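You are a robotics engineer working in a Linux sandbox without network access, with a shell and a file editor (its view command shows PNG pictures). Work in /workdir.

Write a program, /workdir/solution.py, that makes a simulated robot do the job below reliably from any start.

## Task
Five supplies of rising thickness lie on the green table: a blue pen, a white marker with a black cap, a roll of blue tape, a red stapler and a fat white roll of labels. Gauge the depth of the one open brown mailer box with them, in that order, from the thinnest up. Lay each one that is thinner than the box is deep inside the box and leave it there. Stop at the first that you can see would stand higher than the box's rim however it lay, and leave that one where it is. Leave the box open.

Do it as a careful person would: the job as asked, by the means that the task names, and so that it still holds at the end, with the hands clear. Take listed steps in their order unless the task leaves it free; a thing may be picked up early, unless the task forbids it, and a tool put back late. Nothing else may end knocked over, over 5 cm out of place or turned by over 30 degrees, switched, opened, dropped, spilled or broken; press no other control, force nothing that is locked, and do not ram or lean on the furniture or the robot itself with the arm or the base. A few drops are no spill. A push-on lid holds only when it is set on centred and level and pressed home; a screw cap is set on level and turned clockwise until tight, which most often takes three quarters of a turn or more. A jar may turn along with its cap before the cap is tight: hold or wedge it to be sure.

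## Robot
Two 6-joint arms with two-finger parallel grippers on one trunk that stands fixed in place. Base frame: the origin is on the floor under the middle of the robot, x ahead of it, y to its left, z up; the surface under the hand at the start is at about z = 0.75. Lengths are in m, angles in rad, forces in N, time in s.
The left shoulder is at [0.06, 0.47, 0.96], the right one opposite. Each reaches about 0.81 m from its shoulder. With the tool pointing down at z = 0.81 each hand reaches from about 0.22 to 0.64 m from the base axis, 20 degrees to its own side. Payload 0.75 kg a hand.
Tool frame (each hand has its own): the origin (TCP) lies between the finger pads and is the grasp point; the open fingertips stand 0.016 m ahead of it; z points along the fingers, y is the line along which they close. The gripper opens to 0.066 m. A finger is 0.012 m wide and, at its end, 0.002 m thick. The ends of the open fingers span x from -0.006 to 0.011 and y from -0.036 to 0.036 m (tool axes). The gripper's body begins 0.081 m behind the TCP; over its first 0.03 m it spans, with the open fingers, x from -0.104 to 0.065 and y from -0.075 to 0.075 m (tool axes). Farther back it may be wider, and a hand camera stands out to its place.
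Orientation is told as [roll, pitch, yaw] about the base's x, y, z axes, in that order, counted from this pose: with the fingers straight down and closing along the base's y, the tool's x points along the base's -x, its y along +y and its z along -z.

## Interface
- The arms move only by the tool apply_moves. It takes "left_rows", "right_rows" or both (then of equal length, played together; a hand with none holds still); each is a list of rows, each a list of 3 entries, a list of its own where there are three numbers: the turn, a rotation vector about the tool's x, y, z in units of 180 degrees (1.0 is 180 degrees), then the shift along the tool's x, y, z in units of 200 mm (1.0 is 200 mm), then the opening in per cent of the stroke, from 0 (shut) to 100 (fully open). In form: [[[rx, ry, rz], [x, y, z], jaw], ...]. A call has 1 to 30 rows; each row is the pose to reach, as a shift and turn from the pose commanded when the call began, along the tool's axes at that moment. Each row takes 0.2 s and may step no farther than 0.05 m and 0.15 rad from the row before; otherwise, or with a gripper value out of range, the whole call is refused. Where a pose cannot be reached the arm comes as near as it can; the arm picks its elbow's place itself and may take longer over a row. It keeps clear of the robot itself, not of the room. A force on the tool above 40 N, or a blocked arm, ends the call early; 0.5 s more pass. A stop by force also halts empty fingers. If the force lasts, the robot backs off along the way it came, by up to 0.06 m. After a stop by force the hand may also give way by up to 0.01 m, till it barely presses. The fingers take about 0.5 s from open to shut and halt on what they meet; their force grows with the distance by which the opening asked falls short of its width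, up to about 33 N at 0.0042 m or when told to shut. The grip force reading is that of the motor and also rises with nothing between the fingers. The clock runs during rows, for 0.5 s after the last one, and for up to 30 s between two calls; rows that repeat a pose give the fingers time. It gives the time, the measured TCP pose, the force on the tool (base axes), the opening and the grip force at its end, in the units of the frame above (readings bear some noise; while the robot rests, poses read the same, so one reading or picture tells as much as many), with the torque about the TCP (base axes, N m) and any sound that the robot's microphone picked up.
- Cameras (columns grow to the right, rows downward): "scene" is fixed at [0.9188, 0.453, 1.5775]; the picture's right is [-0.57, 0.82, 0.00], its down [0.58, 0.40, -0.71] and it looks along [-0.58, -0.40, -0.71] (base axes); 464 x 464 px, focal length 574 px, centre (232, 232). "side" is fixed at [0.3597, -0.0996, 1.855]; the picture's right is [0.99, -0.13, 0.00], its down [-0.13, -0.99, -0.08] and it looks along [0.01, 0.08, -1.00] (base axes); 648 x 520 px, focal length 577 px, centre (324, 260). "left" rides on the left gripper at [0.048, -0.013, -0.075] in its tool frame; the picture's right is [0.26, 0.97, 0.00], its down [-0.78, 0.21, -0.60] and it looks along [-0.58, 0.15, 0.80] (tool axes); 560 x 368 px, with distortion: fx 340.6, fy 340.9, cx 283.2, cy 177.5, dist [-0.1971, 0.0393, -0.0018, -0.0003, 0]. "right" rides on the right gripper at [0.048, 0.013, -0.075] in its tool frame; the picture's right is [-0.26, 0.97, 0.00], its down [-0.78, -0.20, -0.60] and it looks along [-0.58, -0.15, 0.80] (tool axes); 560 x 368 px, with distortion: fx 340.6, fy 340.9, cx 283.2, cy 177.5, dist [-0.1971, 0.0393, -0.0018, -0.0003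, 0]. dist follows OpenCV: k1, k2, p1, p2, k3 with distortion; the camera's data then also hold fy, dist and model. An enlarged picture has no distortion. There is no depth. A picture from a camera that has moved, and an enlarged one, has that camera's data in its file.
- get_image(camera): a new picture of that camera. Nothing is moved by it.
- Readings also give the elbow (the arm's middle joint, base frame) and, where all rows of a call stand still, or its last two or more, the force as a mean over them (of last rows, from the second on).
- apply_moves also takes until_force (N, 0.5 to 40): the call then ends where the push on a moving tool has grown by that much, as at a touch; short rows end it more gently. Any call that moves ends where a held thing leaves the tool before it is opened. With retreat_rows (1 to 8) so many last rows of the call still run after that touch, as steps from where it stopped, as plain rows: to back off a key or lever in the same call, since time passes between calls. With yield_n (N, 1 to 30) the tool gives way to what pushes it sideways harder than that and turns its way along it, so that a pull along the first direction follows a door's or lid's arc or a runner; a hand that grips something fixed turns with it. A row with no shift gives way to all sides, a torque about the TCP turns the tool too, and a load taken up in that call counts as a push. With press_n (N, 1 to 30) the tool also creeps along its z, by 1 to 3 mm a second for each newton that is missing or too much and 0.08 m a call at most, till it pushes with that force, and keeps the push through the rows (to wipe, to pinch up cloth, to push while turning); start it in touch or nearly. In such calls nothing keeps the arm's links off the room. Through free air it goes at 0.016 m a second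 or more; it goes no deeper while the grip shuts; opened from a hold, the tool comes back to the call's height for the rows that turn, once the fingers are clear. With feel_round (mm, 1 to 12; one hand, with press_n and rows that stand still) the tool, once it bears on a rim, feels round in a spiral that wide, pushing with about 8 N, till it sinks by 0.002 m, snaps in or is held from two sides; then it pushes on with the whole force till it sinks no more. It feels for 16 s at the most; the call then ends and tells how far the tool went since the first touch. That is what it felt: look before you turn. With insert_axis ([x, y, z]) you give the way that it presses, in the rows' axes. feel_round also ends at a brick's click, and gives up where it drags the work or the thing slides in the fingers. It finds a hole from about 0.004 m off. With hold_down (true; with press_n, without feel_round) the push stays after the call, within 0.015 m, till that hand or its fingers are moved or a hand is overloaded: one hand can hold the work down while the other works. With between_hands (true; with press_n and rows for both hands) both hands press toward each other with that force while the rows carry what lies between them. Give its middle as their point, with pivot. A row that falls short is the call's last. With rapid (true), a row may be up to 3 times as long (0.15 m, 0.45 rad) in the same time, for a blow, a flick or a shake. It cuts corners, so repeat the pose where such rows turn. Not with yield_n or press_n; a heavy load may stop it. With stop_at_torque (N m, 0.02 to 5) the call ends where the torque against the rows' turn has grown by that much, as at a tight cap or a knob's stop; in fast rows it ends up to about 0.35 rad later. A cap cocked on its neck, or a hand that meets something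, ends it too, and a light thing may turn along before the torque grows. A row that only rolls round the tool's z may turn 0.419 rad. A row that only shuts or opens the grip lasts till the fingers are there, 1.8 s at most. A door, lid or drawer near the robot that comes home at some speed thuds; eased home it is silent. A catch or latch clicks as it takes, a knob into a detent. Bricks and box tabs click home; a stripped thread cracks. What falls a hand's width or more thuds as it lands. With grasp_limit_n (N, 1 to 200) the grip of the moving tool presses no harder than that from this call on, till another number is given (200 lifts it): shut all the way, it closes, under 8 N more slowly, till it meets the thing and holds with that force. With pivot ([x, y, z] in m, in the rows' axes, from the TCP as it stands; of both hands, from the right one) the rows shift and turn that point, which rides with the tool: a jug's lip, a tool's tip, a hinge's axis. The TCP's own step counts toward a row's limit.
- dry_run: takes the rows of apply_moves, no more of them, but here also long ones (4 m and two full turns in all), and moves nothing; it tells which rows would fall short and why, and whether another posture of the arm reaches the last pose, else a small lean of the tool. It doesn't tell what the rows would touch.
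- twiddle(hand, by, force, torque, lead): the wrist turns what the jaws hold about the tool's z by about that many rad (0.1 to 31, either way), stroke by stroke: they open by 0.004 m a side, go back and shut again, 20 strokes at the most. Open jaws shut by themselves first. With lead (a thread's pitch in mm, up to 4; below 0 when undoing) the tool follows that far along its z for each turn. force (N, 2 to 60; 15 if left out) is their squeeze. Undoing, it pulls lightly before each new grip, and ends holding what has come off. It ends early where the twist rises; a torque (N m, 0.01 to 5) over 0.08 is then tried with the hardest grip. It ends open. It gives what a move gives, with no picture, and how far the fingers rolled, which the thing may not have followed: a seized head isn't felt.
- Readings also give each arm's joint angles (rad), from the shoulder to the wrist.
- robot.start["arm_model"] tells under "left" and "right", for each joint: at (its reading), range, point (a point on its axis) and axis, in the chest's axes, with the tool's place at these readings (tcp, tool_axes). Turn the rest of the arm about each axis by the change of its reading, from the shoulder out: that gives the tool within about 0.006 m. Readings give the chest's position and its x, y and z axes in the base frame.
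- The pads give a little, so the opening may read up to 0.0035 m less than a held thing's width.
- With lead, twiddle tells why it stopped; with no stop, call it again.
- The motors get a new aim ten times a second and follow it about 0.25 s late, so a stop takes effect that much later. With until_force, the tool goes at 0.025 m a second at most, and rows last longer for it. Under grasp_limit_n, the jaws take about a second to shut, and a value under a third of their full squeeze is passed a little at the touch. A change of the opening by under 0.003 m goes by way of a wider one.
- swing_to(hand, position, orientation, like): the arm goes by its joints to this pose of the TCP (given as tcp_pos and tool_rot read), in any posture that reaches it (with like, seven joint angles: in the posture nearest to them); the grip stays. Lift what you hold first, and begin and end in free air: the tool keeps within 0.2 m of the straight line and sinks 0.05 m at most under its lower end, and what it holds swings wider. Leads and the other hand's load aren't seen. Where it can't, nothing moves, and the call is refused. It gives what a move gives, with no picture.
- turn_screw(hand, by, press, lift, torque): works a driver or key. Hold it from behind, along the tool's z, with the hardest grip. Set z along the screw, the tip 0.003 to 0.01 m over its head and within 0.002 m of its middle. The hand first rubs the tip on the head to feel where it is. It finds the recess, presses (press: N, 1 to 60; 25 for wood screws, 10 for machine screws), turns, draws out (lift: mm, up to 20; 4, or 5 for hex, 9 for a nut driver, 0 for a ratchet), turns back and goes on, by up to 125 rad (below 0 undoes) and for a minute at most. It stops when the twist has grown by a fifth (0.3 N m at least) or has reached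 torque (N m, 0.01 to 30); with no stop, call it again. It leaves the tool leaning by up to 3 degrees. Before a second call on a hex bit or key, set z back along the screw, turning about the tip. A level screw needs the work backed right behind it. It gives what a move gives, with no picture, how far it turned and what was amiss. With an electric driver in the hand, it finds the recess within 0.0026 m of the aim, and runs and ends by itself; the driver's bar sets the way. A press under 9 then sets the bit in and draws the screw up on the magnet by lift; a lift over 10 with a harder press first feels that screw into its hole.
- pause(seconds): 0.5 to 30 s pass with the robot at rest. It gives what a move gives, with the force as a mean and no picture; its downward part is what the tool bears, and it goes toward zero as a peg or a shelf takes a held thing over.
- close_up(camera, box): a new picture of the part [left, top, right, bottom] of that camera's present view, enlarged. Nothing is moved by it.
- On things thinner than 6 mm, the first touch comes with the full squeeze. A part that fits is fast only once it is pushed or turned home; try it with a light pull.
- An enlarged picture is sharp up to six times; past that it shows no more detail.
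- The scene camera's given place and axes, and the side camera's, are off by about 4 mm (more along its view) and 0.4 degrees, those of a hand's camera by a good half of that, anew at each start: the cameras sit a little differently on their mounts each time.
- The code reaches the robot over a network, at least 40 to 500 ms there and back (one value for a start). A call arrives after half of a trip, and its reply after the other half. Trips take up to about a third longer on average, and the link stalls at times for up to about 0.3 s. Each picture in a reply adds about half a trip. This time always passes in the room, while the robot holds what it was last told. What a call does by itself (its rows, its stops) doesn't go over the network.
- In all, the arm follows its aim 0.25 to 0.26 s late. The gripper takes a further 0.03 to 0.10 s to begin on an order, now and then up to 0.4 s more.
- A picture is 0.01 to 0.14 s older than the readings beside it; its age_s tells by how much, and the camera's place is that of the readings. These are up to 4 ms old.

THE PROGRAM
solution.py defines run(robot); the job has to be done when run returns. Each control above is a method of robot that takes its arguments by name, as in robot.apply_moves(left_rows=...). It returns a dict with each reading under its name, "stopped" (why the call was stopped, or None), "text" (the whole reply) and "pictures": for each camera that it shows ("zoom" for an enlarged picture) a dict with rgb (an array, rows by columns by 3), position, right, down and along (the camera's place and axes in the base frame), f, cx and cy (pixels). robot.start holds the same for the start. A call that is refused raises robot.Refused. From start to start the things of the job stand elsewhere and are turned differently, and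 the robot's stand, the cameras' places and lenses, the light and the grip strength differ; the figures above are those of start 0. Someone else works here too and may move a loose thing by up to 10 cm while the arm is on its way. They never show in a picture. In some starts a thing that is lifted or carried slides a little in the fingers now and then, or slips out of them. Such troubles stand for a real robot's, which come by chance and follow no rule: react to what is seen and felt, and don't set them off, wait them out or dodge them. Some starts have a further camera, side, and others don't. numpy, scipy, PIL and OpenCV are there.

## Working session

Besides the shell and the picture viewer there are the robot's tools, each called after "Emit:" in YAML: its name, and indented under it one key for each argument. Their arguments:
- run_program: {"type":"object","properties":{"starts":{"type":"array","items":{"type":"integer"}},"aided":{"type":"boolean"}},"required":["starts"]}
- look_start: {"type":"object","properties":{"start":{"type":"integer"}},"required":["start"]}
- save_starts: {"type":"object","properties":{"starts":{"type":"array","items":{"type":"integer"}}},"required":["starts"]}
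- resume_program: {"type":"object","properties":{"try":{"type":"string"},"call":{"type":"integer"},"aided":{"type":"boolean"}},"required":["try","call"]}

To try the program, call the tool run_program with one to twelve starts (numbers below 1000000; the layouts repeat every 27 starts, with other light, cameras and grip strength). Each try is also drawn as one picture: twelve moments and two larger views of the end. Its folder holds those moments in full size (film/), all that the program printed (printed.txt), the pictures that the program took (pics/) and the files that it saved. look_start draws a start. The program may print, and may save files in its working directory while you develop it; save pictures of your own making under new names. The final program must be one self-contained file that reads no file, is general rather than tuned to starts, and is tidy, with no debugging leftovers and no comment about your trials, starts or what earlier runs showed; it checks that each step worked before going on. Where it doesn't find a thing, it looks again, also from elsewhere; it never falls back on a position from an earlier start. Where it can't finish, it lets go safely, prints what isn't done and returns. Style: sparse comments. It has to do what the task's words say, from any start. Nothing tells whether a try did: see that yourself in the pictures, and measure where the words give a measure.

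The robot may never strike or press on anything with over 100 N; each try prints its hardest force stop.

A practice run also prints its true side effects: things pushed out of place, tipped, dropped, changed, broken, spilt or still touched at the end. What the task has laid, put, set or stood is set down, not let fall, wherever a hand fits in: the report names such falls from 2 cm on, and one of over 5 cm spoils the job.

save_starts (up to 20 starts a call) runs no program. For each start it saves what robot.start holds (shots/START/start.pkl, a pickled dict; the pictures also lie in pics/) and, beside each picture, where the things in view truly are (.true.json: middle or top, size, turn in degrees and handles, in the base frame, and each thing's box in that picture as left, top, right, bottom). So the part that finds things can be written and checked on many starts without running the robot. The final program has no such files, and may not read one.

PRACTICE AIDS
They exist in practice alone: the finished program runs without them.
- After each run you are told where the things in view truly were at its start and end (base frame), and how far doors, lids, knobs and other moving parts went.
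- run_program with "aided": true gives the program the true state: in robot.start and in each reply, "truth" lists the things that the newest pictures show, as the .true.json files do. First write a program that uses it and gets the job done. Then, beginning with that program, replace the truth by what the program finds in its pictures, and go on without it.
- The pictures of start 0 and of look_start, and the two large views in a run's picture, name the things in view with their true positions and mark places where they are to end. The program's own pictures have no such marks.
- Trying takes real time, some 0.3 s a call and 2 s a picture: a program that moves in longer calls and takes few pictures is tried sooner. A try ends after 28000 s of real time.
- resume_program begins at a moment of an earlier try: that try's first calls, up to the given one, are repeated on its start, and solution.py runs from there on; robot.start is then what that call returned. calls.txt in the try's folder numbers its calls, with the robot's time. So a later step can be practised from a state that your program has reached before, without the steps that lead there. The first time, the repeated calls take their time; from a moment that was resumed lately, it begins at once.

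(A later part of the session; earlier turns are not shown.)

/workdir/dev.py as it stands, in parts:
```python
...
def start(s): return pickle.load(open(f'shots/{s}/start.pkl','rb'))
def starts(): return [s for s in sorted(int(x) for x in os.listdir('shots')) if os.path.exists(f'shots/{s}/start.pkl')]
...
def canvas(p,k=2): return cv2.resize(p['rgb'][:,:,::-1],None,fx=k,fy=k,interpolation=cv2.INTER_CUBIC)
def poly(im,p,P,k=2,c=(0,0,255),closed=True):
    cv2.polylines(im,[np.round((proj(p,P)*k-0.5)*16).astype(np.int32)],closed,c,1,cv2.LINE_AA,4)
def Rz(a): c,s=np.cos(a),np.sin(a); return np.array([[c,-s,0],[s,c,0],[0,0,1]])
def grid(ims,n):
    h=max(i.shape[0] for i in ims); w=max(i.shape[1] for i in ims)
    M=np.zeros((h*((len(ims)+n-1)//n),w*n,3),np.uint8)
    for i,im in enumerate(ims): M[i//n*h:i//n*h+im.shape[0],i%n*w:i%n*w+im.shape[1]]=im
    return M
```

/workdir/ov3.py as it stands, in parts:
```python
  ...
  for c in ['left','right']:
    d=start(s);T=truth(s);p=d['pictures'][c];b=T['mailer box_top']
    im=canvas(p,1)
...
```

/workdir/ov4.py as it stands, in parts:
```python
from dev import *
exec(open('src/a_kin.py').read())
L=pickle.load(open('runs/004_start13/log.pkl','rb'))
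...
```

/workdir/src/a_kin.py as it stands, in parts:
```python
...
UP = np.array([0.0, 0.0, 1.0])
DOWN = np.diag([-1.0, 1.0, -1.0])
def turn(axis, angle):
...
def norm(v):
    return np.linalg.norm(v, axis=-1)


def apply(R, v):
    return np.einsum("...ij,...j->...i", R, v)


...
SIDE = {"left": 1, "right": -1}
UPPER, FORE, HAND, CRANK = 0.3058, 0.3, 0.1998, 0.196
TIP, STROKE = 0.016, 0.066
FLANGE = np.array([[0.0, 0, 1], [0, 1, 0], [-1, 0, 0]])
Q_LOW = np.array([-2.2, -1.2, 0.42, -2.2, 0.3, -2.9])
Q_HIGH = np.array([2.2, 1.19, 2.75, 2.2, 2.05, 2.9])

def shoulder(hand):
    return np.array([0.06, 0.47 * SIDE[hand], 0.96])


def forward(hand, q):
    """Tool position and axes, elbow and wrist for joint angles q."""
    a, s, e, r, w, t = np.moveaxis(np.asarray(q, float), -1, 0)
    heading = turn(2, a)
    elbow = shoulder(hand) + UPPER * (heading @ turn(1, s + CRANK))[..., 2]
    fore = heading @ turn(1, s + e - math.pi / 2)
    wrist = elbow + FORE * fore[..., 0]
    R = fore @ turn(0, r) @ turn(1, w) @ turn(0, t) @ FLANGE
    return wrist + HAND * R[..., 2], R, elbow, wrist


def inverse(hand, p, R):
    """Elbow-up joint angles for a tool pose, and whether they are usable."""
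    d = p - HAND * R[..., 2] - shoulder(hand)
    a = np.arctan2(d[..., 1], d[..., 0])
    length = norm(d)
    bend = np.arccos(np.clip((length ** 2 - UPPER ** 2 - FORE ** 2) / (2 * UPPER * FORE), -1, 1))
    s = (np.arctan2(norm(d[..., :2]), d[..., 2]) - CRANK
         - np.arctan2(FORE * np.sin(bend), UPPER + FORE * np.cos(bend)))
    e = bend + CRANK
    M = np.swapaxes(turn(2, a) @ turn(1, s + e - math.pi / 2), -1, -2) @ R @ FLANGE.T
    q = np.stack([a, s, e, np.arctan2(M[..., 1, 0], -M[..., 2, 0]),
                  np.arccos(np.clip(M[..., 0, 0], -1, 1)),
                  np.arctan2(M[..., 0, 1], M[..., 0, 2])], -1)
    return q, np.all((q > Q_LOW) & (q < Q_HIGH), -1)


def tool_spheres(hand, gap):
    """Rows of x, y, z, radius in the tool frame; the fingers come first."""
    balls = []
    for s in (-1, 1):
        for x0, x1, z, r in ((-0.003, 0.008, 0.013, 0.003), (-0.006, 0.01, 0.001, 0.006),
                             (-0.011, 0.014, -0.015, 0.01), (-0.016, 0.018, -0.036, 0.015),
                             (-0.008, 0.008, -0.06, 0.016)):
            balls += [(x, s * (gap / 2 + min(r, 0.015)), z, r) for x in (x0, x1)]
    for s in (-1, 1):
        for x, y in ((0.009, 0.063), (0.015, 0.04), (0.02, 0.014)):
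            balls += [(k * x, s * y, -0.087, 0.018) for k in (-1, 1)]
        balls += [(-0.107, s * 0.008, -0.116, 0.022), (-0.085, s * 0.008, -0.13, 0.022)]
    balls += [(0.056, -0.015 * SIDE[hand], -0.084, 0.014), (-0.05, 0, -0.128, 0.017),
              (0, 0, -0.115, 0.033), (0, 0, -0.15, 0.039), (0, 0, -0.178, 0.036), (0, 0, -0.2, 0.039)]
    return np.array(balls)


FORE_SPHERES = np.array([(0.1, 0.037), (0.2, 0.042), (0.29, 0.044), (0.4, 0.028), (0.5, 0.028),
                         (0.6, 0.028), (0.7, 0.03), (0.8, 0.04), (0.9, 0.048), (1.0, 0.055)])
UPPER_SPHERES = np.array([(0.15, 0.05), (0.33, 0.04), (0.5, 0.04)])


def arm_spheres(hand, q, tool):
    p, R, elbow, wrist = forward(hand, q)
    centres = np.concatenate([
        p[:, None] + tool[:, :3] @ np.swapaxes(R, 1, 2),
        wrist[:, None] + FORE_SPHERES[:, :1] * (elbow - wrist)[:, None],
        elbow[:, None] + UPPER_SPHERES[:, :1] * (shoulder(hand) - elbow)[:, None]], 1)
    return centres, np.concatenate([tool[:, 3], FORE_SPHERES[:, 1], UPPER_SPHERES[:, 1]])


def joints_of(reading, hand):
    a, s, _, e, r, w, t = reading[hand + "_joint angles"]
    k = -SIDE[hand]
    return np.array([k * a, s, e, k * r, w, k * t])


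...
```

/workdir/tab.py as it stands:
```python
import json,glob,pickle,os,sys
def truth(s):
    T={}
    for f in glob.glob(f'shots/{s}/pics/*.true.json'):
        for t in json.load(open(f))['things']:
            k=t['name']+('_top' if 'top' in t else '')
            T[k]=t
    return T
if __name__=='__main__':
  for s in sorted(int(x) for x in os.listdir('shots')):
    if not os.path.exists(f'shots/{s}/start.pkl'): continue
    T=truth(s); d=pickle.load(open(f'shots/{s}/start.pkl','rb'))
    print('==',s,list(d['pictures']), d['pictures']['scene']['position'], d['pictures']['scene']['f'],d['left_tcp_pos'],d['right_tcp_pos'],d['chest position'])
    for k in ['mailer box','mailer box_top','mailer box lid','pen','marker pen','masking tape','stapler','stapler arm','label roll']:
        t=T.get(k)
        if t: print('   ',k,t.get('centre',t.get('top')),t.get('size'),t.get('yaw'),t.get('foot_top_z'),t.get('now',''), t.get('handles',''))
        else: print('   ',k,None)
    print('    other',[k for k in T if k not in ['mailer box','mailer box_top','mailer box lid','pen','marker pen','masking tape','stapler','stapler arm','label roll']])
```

View /workdir/v/a.png

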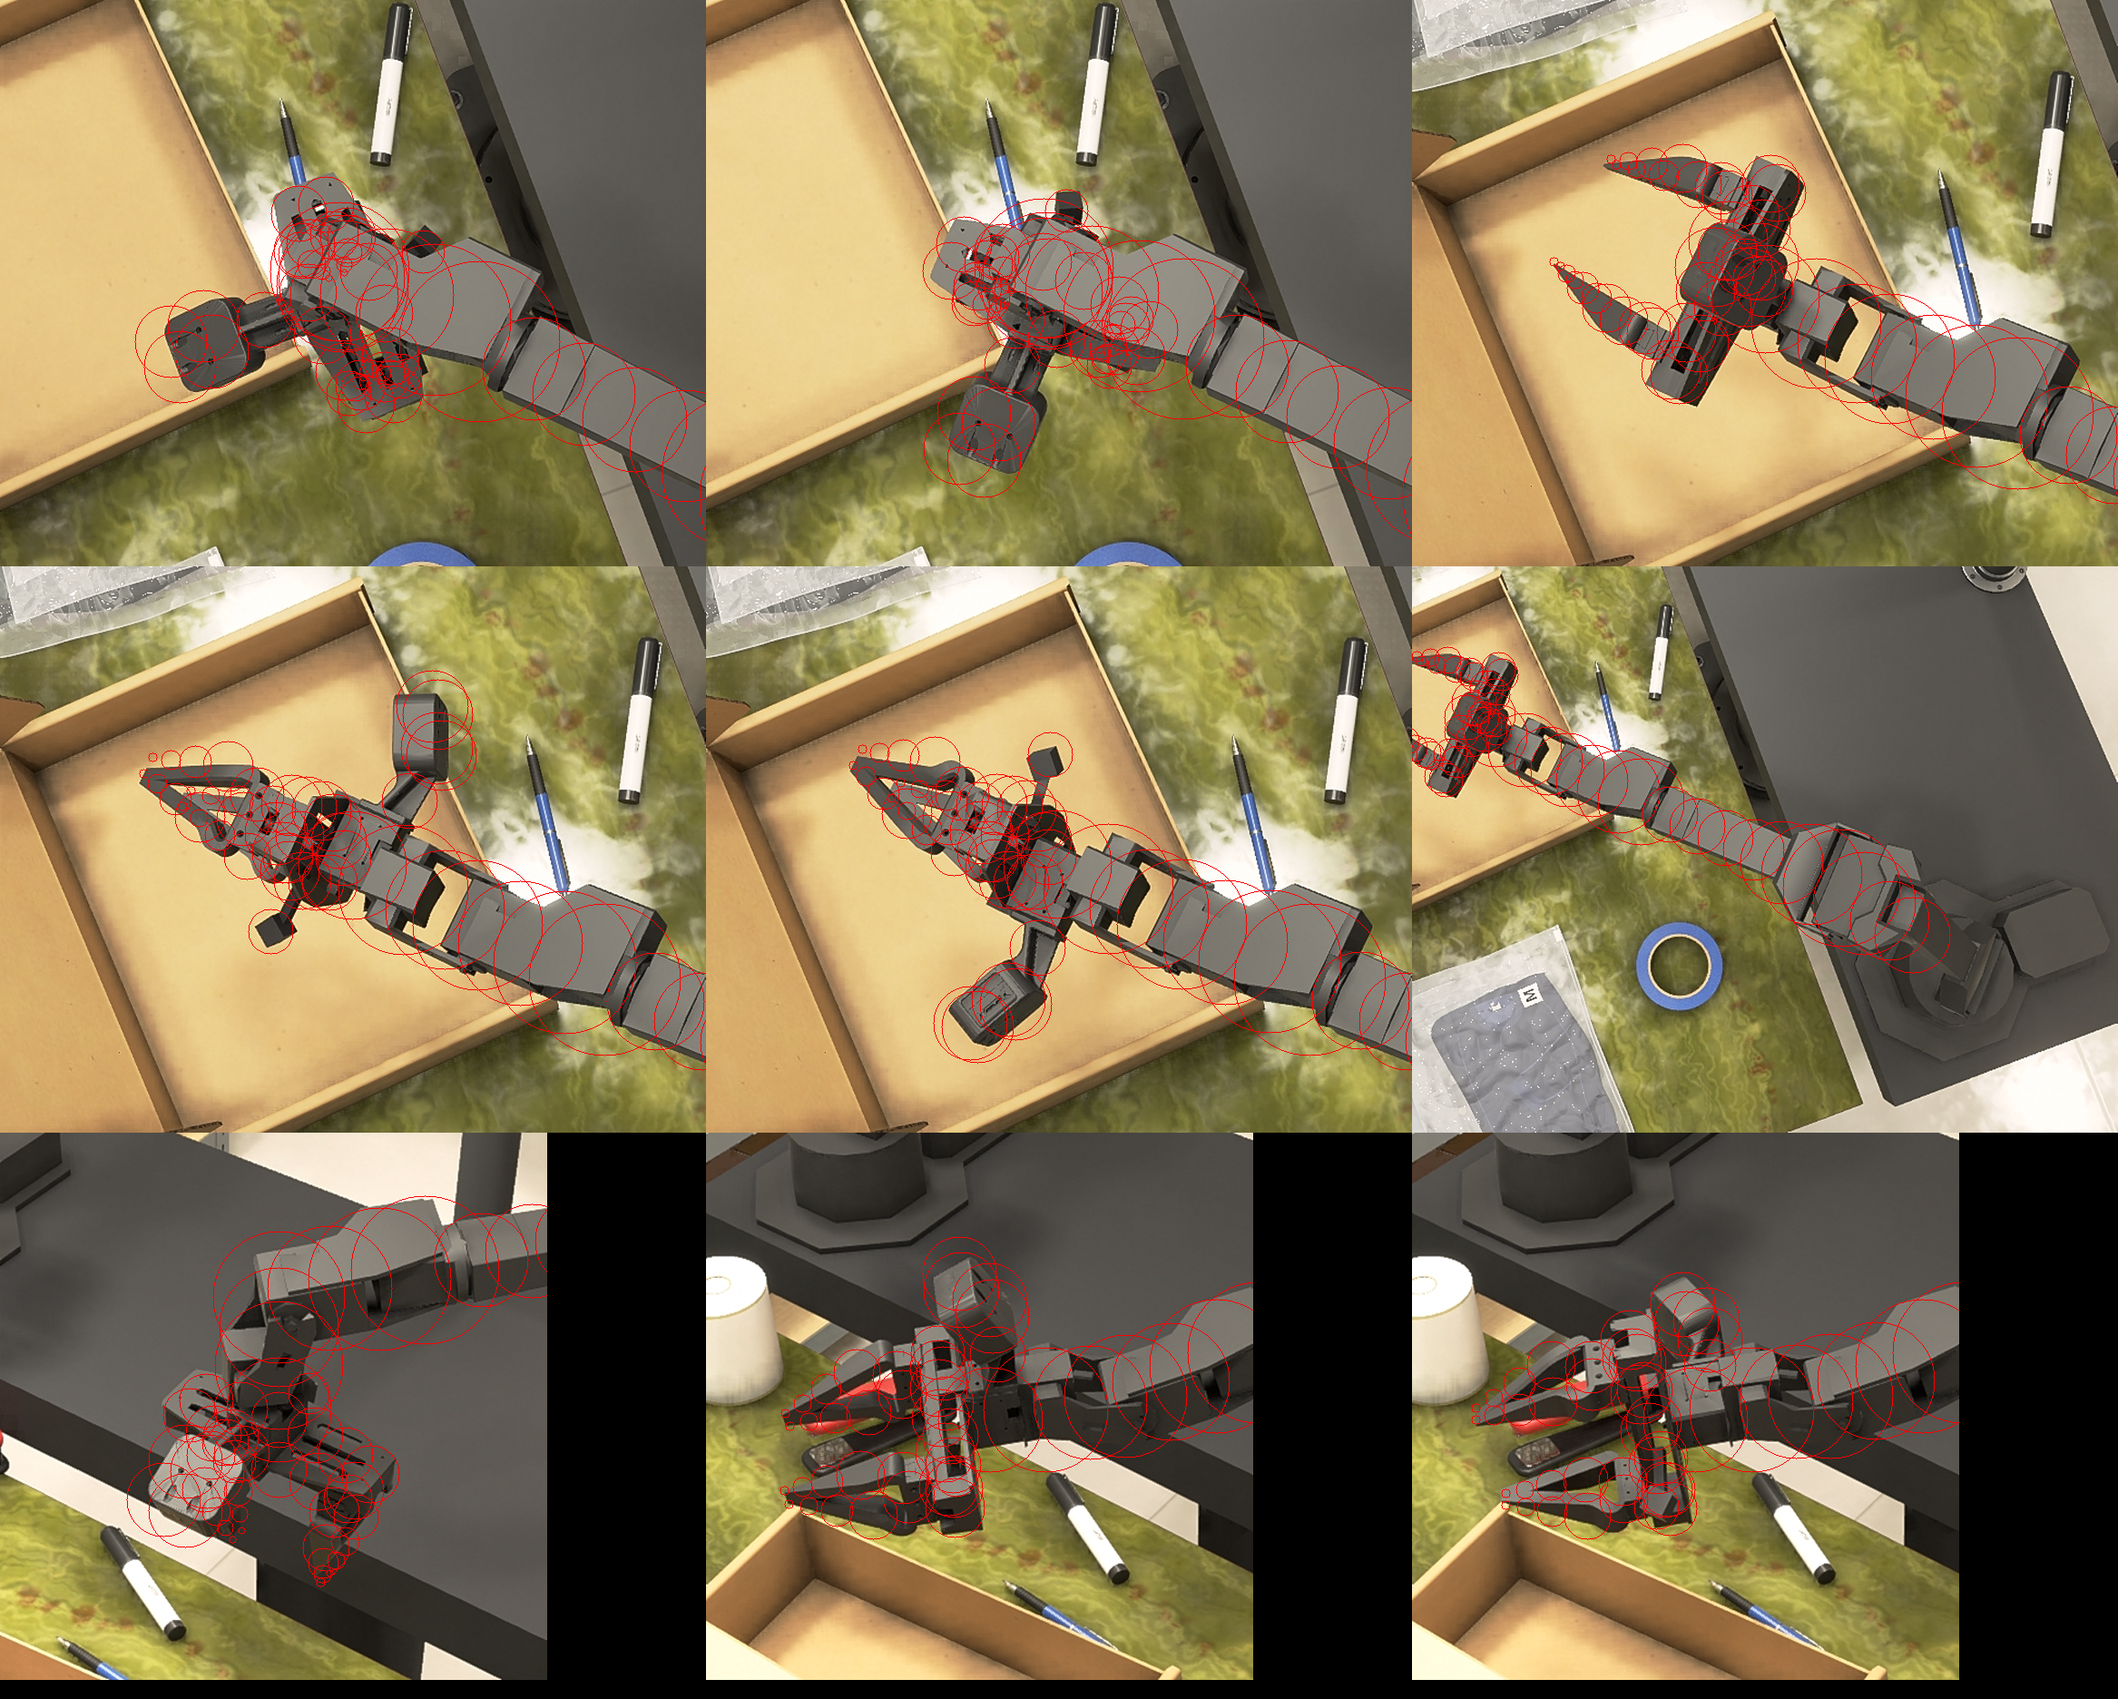

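```bash
cd /workdir; cat > feas.py <<'E'
from dev import *
exec(open('src/a_kin.py').read())
def slab(P,lo,hi):
    d=np.maximum(np.array(lo)-P,P-np.array(hi)); return norm(np.maximum(d,0))+np.minimum(d.max(-1),0)
def boxsdf(P,lid=np.radians(112.2)):
    P=P.copy(); P[...,0]=abs(P[...,0])
    d=np.minimum.reduce([slab(P,(.162,-.152,.7),(.177,.151,.834)),slab(P,(-1,-.146,.7),(.177,-.1405,.834)),slab(P,(-1,.1405,.7),(.177,.151,.834))])
    y,z=P[...,1]-.151,P[...,2]-.832
    Q=np.stack([P[...,0],-y*np.cos(lid)+z*np.sin(lid),-y*np.sin(lid)-z*np.cos(lid)],-1)
    return np.minimum.reduce([d,slab(Q,(-1,0,-.003),(.17,.302,.002)),slab(Q,(-1,.302,-.003),(.18,.38,.002)),slab(Q,(.165,0,0),(.17,.295,.068)),slab(Q,(.176,.302,0),(.18,.365,.07))])
ST=.004; org=np.array([0,-.3,.74]); shape=(85,200,150)
G=boxsdf((np.stack(np.meshgrid(*[np.arange(n) for n in shape],indexing='ij'),-1)*ST+org).astype(np.float32))
def look(P):
    P=P.copy(); P[...,0]=abs(P[...,0]); I=np.clip(np.round((P-org)/ST).astype(int),0,np.array(shape)-1); return G[I[...,0],I[...,1],I[...,2]]
an=np.linspace(0,2*np.pi,12,endpoint=False)
OBJ={'pen':(np.array([[x,0,.005,.006] for x in np.linspace(-.066,.066,5)]),0,.0,.012),
 'tape':(np.c_[.045*np.cos(an),.045*np.sin(an),0*an+.0125,0*an+.0125],.047,.004,.02),
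 'stapler':(np.array([[x,0,z,.019] for x in np.linspace(-.056,.056,4) for z in(.015,.042)]),0,.015,.038)}
rng=np.random.default_rng(0)
for s in [x for x in starts() if x<27]:
    T=truth(s); b=T['mailer box_top']; RB=Rz(np.radians(b['yaw'])); tb=np.array([*b['top'][:2],0])
    out=f"{s:2d} yaw {b['yaw']:6.0f} {b['top'][:2]}"
    for name,(B,gy,gz,w) in OBJ.items():
      out+=f' | {name}'
      for h in SIDE:
        N=150000
        c=np.c_[rng.uniform(-.15,.15,N),rng.uniform(-.13,.13,N),np.full(N,.753)]@RB.T+tb
        Ro=turn(2,rng.uniform(-np.pi,np.pi,N)); pit=rng.uniform(-.9,.9,N); rol=rng.uniform(-.7,.7,N)*(name=='pen')
        R=Ro@turn(0,rol)@turn(1,pit)@DOWN
        p=c+apply(Ro,np.c_[0*pit,rng.choice([-1,1],N)*gy,0*pit+gz+.002])-TIP*R[:,:,2]+UP*.008*abs(np.sin(pit))[:,None]
        q,ok=inverse(h,p,R); q,c,Ro,pit,rol=q[ok],c[ok],Ro[ok],pit[ok],rol[ok]
        if len(q)==0: out+='   --      '; continue
        C,r=arm_spheres(h,q,tool_spheres(h,w+.012))
        d=(look((C-tb)@RB)-r).min(1)
        d=np.minimum(d,(C[:,20:,2]-r[20:]).min(1)-.753+.01)
        O=c[:,None]+B[:,:3]@np.swapaxes(Ro,1,2)
        d=np.minimum(d,(look((O-tb)@RB)-B[:,3]).min(1))
        i=d.argmax(); out+=f' {h[0]}{d[i]*1000:4.0f}({np.degrees(pit[i]):3.0f},{np.degrees(rol[i]):3.0f})'
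    print(out,flush=True)
E
time python3 feas.py
```

```text
 0 yaw      6 [0.64, -0.015] | pen l  -2( 27, 14) r  30(-41,-26) | tape l   1( 26,  0) r  24(-38, -0) | stapler l  10( 36,  0) r  35(-51, -0)
 1 yaw   -178 [0.633, -0.056] | pen l   3( 11,-40) r  26(-30, 18) | tape l  -0( 24, -0) r  24(-39,  0) | stapler l   9( 23,  0) r  30(-38,  0)
 2 yaw   -177 [0.647, 0.04] | pen l  35(-44,-19) r  -6( 25, -2) | tape l  32(-48,  0) r  -3(-23,  0) | stapler l  36(-48,  0) r   3( 30, -0)
 3 yaw     89 [0.67, -0.006] | pen l -11( 48, 13) r -10( 47, 35) | tape l -11(-32, -0) r -10( 29, -0) | stapler l  -8( 38, -0) r  -6( 35,  0)
 4 yaw   -176 [0.662, 0.122] | pen l  49(-35,-16) r -11( 47, 13) | tape l  49(-39, -0) r -13( 26, -0) | stapler l  56(-38,  0) r -12( 49, -0)
 5 yaw   -119 [0.637, 0.051] | pen l  30(-29,-26) r   6( 31,  1) | tape l  31(-42,  0) r   9(-46,  0) | stapler l  39(-40, -0) r  15(-47,  0)
 6 yaw     -1 [0.6, -0.036] | pen l   5( 28, -2) r  52(-32, -9) | tape l   6( 22,  0) r  52(-32, -0) | stapler l  14( 31, -0) r  55(-31, -0)
 7 yaw      5 [0.602, -0.001] | pen l   5( 28,-12) r  41(-23, 32) | tape l   9( 31,  0) r  39(-42, -0) | stapler l  15( 30, -0) r  47(-43, -0)
 8 yaw      0 [0.599, -0.016] | pen l   8(-41,-11) r  45(-32, -8) | tape l  10(-47, -0) r  48(-40, -0) | stapler l  19( 26, -0) r  53(-36, -0)
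 9 yaw     95 [0.685, -0.004] | pen l -10( 50,-25) r -10( 48, 28) | tape l -10(-24,  0) r -12( 47,  0) | stapler l  -6( 36, -0) r -12( 38,  0)
10 yaw    -94 [0.665, -0.145] | pen l  -8(  7,-27) r  52(-37, 12) | tape l  -7(-45,  0) r  51(-35,  0) | stapler l  -9(-51, -0) r  54(-33, -0)
12 yaw   -124 [0.597, 0.003] | pen l  30(-38,-12) r  47(-35, 23) | tape l  30(-41,  0) r  41(-35,  0) | stapler l  40(-44,  0) r  54(-41,  0)
13 yaw    -84 [0.55, -0.018] | pen l  50(-22,-27) r  58(-19,-16) | tape l  56(-35, -0) r  60(-29,  0) | stapler l  56(-42,  0) r  63(-29,  0)
14 yaw    163 [0.623, 0.059] | pen l  56(-28,-19) r -10( 48,-27) | tape l  51(-38, -0) r -12( 48,  0) | stapler l  57(-41,  0) r -13( 33,  0)
15 yaw    -90 [0.54, -0.078] | pen l  32(-42, 24) r  70(-20, 11) | tape l  35(-46,  0) r  68(-12, -0) | stapler l  35(-36,  0) r  76( -6,  0)
16 yaw    176 [0.563, 0.021] | pen l  54(-27,-18) r   8(-33, 10) | tape l  56(-32, -0) r  12( 25, -0) | stapler l  64(-24, -0) r  16(-48,  0)
17 yaw     89 [0.648, 0.047] | pen l  -3( 32,-31) r -11(-48, 23) | tape l  -0( 33,  0) r -11(-29,  0) | stapler l   5( 33, -0) r -10( 33,  0)
18 yaw      5 [0.714, -0.131] | pen l -10( 52,-36) r  32(-31,-33) | tape l -14(-50, -0) r  32(-43, -0) | stapler l -13( 45, -0) r  39(-44,  0)
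19 yaw      2 [0.629, -0.006] | pen l   4(-38,-12) r  30(-43, 19) | tape l   4(-42, -0) r  27(-51,  0) | stapler l  13( 31, -0) r  32(-49, -0)
20 yaw    100 [0.65, 0.023] | pen l   4( 31, -5) r -12(-50,  7) | tape l   8( 31, -0) r -12(-27, -0) | stapler l  13( 27,  0) r -14( 38,  0)
21 yaw   -169 [0.587, 0.08] | pen l  64(-19,-15) r   4(-44, -9) | tape l  57(-31, -0) r   4( 34, -0) | stapler l  67(-18,  0) r  17( 32, -0)
22 yaw   -172 [0.641, -0.011] | pen l  14(-43, -3) r  16(-36, 19) | tape l  16(-46, -0) r  16(-46, -0) | stapler l  18(-33,  0) r  18( 25,  0)
23 yaw    172 [0.62, -0.026] | pen l  24(-35, 22) r  10(-42, 12) | tape l  24(-45, -0) r  12(-44,  0) | stapler l  23(-48, -0) r  14( 33, -0)
24 yaw    168 [0.569, 0.123] | pen l  69(-23, -6) r -11( 46, 28) | tape l  71(-16,  0) r -13( 44,  0) | stapler l  73( -8,  0) r -13(-52, -0)
25 yaw    101 [0.633, -0.034] | pen l   0( 24,-19) r  -8(-42, -6) | tape l   2( 20, -0) r  -8( 28, -0) | stapler l  12( 33,  0) r  -5( 33, -0)
26 yaw     87 [0.55, 0.107] | pen l  16(-38,-21) r   4( 34,  2) | tape l  17(-44,  0) r   7( 32,  0) | stapler l  20(-45, -0) r  12(-48, -0)
real	0m30.595s
user	0m44.381s
sys	0m2.168s
```

```bash
cd /workdir; python3 - <<'E'
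s=open('src/a_kin.py').read()
a=s.index('def forward'); b=s.index('def inverse')
s=s[:a]+'''def links(hand, q):
    """Origin and axes of the upper arm, forearm, wrist link and tool at joint angles q."""
    a, s, e, r, w, t = np.moveaxis(np.asarray(q, float), -1, 0)
    heading = turn(2, a)
    upper = heading @ turn(1, s + CRANK - math.pi / 2)
    elbow = shoulder(hand) + UPPER * upper[..., 0]
    fore = heading @ turn(1, s + e - math.pi / 2) @ turn(0, r)
    wrist = elbow + FORE * fore[..., 0]
    link = fore @ turn(1, w)
    return (elbow, upper), (wrist, fore), (wrist, link), (wrist + HAND * link[..., 0], link @ turn(0, t) @ FLANGE)


def forward(hand, q):
    return links(hand, q)[3]


'''+s[b:]
a=s.index('def tool_spheres'); b=s.index('def joints_of')
s=s[:a]+'''def tool_spheres(hand, gap):
    """Rows of x, y, z, radius in the tool frame; the fingers come first."""
    balls = []
    for s in (-1, 1):
        for x0, x1, z, r in ((-0.003, 0.008, 0.013, 0.003), (-0.006, 0.01, 0.001, 0.006),
                             (-0.01, 0.013, -0.015, 0.0095), (-0.014, 0.016, -0.036, 0.015),
                             (-0.006, 0.006, -0.06, 0.016)):
            balls += [(x, s * (gap / 2 + min(r, 0.015)), z, r) for x in (x0, x1)]
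    for s in (-1, 1):
        for x, y in ((0.008, 0.064), (0.014, 0.04), (0.019, 0.014)):
            balls += [(k * x, s * y, -0.086, 0.016) for k in (-1, 1)]
        balls += [(-0.106, s * 0.008, -0.116, 0.021), (-0.086, s * 0.008, -0.129, 0.021)]
    balls += [(0.055, -0.015 * SIDE[hand], -0.084, 0.013), (-0.05, 0, -0.128, 0.017), (0, 0, -0.114, 0.031)]
    return np.array(balls)


FINGERS = 20
LINK_SPHERES = (
    np.array([(0, 0, 0, 0.055), (-0.05, 0, 0, 0.05), (-0.11, 0, 0, 0.04), (-0.17, 0, 0, 0.04)]),
    np.array([(0, 0.015, 0, 0.021), (0, -0.015, 0, 0.021), (-0.005, 0, 0, 0.028), (-0.03, 0, 0, 0.028),
              (-0.058, 0, 0, 0.028), (-0.085, 0, 0, 0.028), (-0.064, -0.023, 0, 0.027),
              (-0.085, -0.023, 0, 0.027), (-0.115, 0, 0, 0.026), (-0.14, 0, 0, 0.026), (-0.165, 0, 0, 0.026),
              (-0.19, 0, 0, 0.026), (-0.215, 0, 0, 0.028), (-0.245, 0, 0, 0.04), (-0.27, 0, 0, 0.048)]),
    np.array([(0.025, 0.013, 0, 0.02), (0.025, -0.013, 0, 0.02), (0.052, 0.011, 0.002, 0.023),
              (0.052, -0.011, 0.002, 0.023), (0.048, 0, 0.02, 0.023)]))


def arm_spheres(hand, q, tool):
    frames = links(hand, q)[::-1]
    parts = (tool,) + LINK_SPHERES[::-1]
    centres = [p[:, None] + balls[:, :3] @ np.swapaxes(R, 1, 2) for (p, R), balls in zip(frames, parts)]
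    return np.concatenate(centres, 1), np.concatenate([balls[:, 3] for balls in parts])


'''+s[b:]
s=s.replace('[-2.2, -1.2, 0.42,','[-2.2, -1.2, 0.38,').replace('[2.2, 1.19,','[2.2, 1.205,')
open('src/a_kin.py','w').write(s)
E
cat > feas2.py <<'E'
src=open('feas.py').read(); exec(src[:src.index('rng=')])
rng=np.random.default_rng(0)
COM={'pen':.005,'tape':.0125,'stapler':.025}
# params: x,y,yaw,incl,roll,lift,u,alpha,gz
LIM={'pen':([-.15,-.13,-4,-.8,-1.3,0,-.055,-.95,0],[.15,.13,4,.8,1.3,.04,.055,.95,1e-6]),
'tape':([-.15,-.13,-4,-.8,-.8,0,-1,-.95,.002],[.15,.13,4,.8,.8,.04,1,.95,.008]),
'stapler':([-.15,-.13,-4,-.6,-.15,0,-.05,-1.1,.015],[.15,.13,4,.6,.15,.04,.05,1.1,.035])}
def ev(name,h,X,RB,tb,fmax):
    B,gy,gz,w=OBJ[name]
    Ro=turn(2,X[:,2])@turn(1,X[:,3])@turn(0,X[:,4])
    O=B[:,:3]@np.swapaxes(Ro,1,2)
    c=np.c_[X[:,:2],0*X[:,0]]@RB.T+tb; c[:,2]=.753+X[:,5]-(O[:,:,2]-B[:,3]).min(1)
    fall=c[:,2]+Ro[:,2,2]*COM[name]-COM[name]-.753
    G=turn(1,X[:,7])@DOWN
    g=np.c_[X[:,6]*(name!='tape'),np.sign(X[:,6])*gy,X[:,8]+.001+.008*abs(np.sin(X[:,7]))]-TIP*G[:,:,2]
    R=Ro@G; p=c+apply(Ro,g)
    q,ok=inverse(h,p,R)
    viol=(np.maximum(Q_LOW-q,0)+np.maximum(q-Q_HIGH,0)).sum(1)*.2+np.maximum(norm(p-HAND*R[:,:,2]-shoulder(h))-.603,0)*3
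    C,r=arm_spheres(h,q,tool_spheres(h,w+.01))
    d=(look((C-tb)@RB)-r).min(1)
    d=np.minimum(d,(C[:,20:,2]-r[20:]).min(1)-.753+.01)
    d=np.minimum(d,(look((O+c[:,None]-tb)@RB)-B[:,3]).min(1))
    inside=np.minimum(.162-abs(((O+c[:,None]-tb)@RB)[...,0])-B[:,3],.1405-abs(((O+c[:,None]-tb)@RB)[...,1])-B[:,3]).min(1)
    d=np.minimum(d,inside+.005)
    return d-viol-3*np.maximum(fall-fmax,0),fall
def best(name,h,RB,tb,fmax):
    lo,hi=map(np.array,LIM[name]); X=rng.uniform(lo,hi,(8000,9)); X[:,3]*=fmax/.04; X[:,5]*=fmax/.08
    f,_=ev(name,h,X,RB,tb,fmax); k=np.argsort(-f)[:40]; X,f=X[k],f[k]
    for it in range(40):
        Y=np.clip(X[:,None]+rng.normal(size=(40,20,9))*(hi-lo)*np.array([1,1,.4,1,1,1,1,1,1])*.1*.93**it*(rng.random((40,20,9))<.6),lo,hi)
        g=ev(name,h,Y.reshape(-1,9),RB,tb,fmax)[0].reshape(40,20); j=g.argmax(1); m=g[np.arange(40),j]>f
        X[m]=Y[np.arange(40),j][m]; f[m]=g[np.arange(40),j][m]
    i=f.argmax(); return f[i],X[i]
np.set_printoptions(precision=2,suppress=True,linewidth=200)
for s,hs in [(3,'lr'),(9,'l'),(17,'l'),(20,'l'),(25,'l'),(26,'l'),(22,'lr')]:
    T=truth(s); b=T['mailer box_top']; RB=Rz(np.radians(b['yaw'])); tb=np.array([*b['top'][:2],0])
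    for h in hs:
      h={'l':'left','r':'right'}[h]
      for name in OBJ:
        r=[best(name,h,RB,tb,fm) for fm in (.005,.017,.03,.042)]
        print(s,h,name,[int(x[0]*1000) for x in r],r[1][1],r[2][1],flush=True)
E
time python3 feas2.py
```

```text
3 left pen [-5, 0, 7, 16] [ 0.09  0.03  1.33  0.03 -0.49  0.01 -0.03  0.56  0.  ] [ 0.07  0.02  0.91  0.46 -0.68  0.   -0.03  0.05  0.  ]
3 left tape [-1, 6, 14, 16] [ 0.07  0.06  1.84  0.01 -0.2   0.   -0.72  0.64  0.  ] [ 0.07  0.03  1.93 -0.06 -0.25  0.02 -0.06  0.78  0.01]
3 left stapler [13, 18, 21, 24] [ 0.05 -0.01  1.98 -0.17 -0.1   0.    0.03  0.94  0.02] [ 0.03  0.01  1.81 -0.27 -0.12  0.01  0.04  1.1   0.03]
3 right pen [-4, 8, 13, 18] [ 0.01  0.04  1.19  0.19  0.21  0.   -0.06 -0.92  0.  ] [-0.06 -0.01  0.68  0.34  0.28  0.01 -0.04 -0.9   0.  ]
3 right tape [4, 15, 21, 23] [-0.05  0.07 -1.52 -0.01  0.38  0.    0.55  0.71  0.01] [-0.05  0.05 -1.78  0.06  0.27  0.02  0.42  0.68  0.01]
3 right stapler [20, 23, 29, 29] [-0.07  0.01 -1.93 -0.14  0.1   0.    0.    0.87  0.03] [-0.04 -0.01 -2.01 -0.28  0.08  0.01  0.05  0.98  0.03]
9 left pen [-5, 9, 10, 5] [ 0.05  0.01  2.02 -0.17 -0.15  0.    0.04  0.77  0.  ] [ 0.04 -0.   -0.72  0.34 -0.26  0.   -0.05 -0.95  0.  ]
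9 left tape [4, 14, 17, 22] [ 0.07  0.06  2.08 -0.3  -0.16  0.   -0.18  0.95  0.01] [ 0.07  0.01  1.89  0.3  -0.41  0.01 -0.49  0.42  0.01]
9 left stapler [10, 17, 23, 24] [ 0.03  0.03  1.87 -0.2  -0.05  0.    0.04  0.96  0.03] [ 0.04  0.    2.1  -0.16 -0.    0.02  0.04  0.87  0.03]
17 left pen [5, 9, 16, 25] [ 0.02  0.04 -1.09 -0.21 -0.4   0.   -0.01 -0.58  0.  ] [ 0.05  0.03 -2.31 -0.33  0.63  0.01  0.06 -0.49  0.  ]
17 left tape [8, 17, 24, 26] [ 0.02  0.03 -1.44 -0.1  -0.33  0.   -0.32 -0.82  0.01] [ 0.03  0.03 -1.32 -0.03 -0.52  0.01 -0.35 -0.9   0.01]
17 left stapler [18, 27, 31, 38] [ 0.05  0.02  1.79 -0.24  0.13  0.    0.02  0.94  0.03] [ 0.05 -0.01  1.78 -0.16 -0.01  0.01  0.02  0.9   0.03]
20 left pen [16, 21, 32, 30] [ 0.04 -0.02  3.99 -0.21  0.77  0.    0.05 -0.31  0.  ] [ 0.02 -0.    1.95 -0.25 -0.02  0.01  0.05  0.8   0.  ]
20 left tape [20, 29, 33, 40] [ 0.02  0.01 -1.19  0.05 -0.38  0.   -0.59 -0.91  0.01] [ 0.02  0.01 -1.09 -0.08 -0.45  0.01 -0.99 -0.79  0.  ]
20 left stapler [26, 35, 47, 49] [ 0.03  0.    1.89 -0.1   0.02  0.    0.04  0.67  0.03] [ 0.04 -0.03  1.96 -0.44 -0.08  0.    0.05  1.09  0.03]
25 left pen [12, 20, 31, 36] [ 0.04  0.05 -0.96 -0.19 -0.3   0.    0.02 -0.62  0.  ] [ 0.02 -0.01  1.99 -0.24 -0.07  0.01  0.05  0.79  0.  ]
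25 left tape [18, 26, 33, 37] [ 0.03 -0.   -1.01 -0.   -0.35  0.   -0.64 -0.88  0.  ] [ 0.01  0.02 -0.9  -0.45 -0.49  0.   -0.48 -0.4   0.  ]
25 left stapler [26, 32, 42, 46] [ 0.05  0.04 -1.23 -0.24 -0.04  0.    0.05 -0.77  0.03] [ 0.03 -0.01  2.02 -0.27 -0.01  0.01  0.05  0.91  0.04]
26 left pen [25, 29, 34, 34] [ 0.06 -0.03 -1.45 -0.23 -0.07  0.    0.05 -0.64  0.  ] [ 0.04 -0.04  1.57 -0.42  0.15  0.    0.04  0.95  0.  ]
26 left tape [25, 29, 34, 37] [ 0.02 -0.05 -1.41  0.06 -0.28  0.   -0.45 -0.94  0.01] [ 0.02 -0.03 -1.11 -0.4  -0.56  0.   -1.   -0.4   0.  ]
26 left stapler [30, 38, 41, 47] [ 0.03 -0.05  1.53 -0.16 -0.    0.    0.04  0.76  0.03] [ 0.05  0.01 -1.92  0.49 -0.12  0.   -0.05 -1.1   0.03]
22 left pen [30, 34, 50, 60] [-0.02  0.03 -0.81  0.16  0.2   0.   -0.06 -0.91  0.  ] [ 0.03 -0.    1.94 -0.45 -0.21  0.    0.05  0.86  0.  ]
22 left tape [29, 41, 49, 60] [ 0.04  0.03 -0.93  0.    0.24  0.01  0.45 -0.91  0.  ] [ 0.01  0.03 -0.92 -0.27  0.44  0.01  0.94 -0.68  0.  ]
22 left stapler [40, 51, 66, 74] [ 0.04 -0.01 -0.82 -0.15 -0.04  0.    0.05 -0.76  0.03] [ 0.02 -0.   -0.71 -0.45  0.03  0.    0.05 -0.47  0.03]
22 right pen [29, 33, 42, 47] [-0.03  0.02  0.06  0.06  0.15  0.01 -0.03 -0.88  0.  ] [ 0.04 -0.02 -0.12 -0.36  0.4   0.01  0.05 -0.53  0.  ]
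22 right tape [28, 37, 50, 51] [ 0.02 -0.03  0.6   0.07 -0.39  0.   -0.99 -0.83  0.01] [ 0.    0.02 -0.19  0.07  0.65  0.    0.36 -0.89  0.  ]
22 right stapler [40, 47, 54, 65] [ 0.03  0.01  0.35 -0.15 -0.15  0.    0.05 -0.86  0.03] [ 0.03 -0.01  0.19  0.41  0.1   0.   -0.04 -0.95  0.04]
real	0m25.465s
user	0m24.982s
sys	0m0.480s
```

```bash
cd /workdir; cat > ov5.py <<'E'
from dev import *
ims=[]
for s,c in [(1,'side'),(26,'side'),(18,'side'),(18,'scene'),(12,'scene'),(25,'scene')]:
    d=start(s);p=d['pictures'][c]
    im=canvas(p,1.3)
    for z in(.833,.783):
        P=np.array([[.19,-.6,z],[.19,.6,z],[-.26,.6,z],[-.26,-.6,z]])
        for i in range(4):
            Q=np.linspace(P[i],P[(i+1)%4],30); Q=Q[(Q-p['position'])@p['along']>.3]
            poly(im,p,Q,1.3,closed=False)
    an=np.linspace(0,6.28,20)
    for y in(-.47,.47): poly(im,p,np.c_[.06+.1*np.cos(an),y+.1*np.sin(an),.833+0*an],1.3)
    ims.append(im)
cv2.imwrite('v/a.png',grid(ims,3))
E
python3 ov5.py
```

```text
(no output)
```

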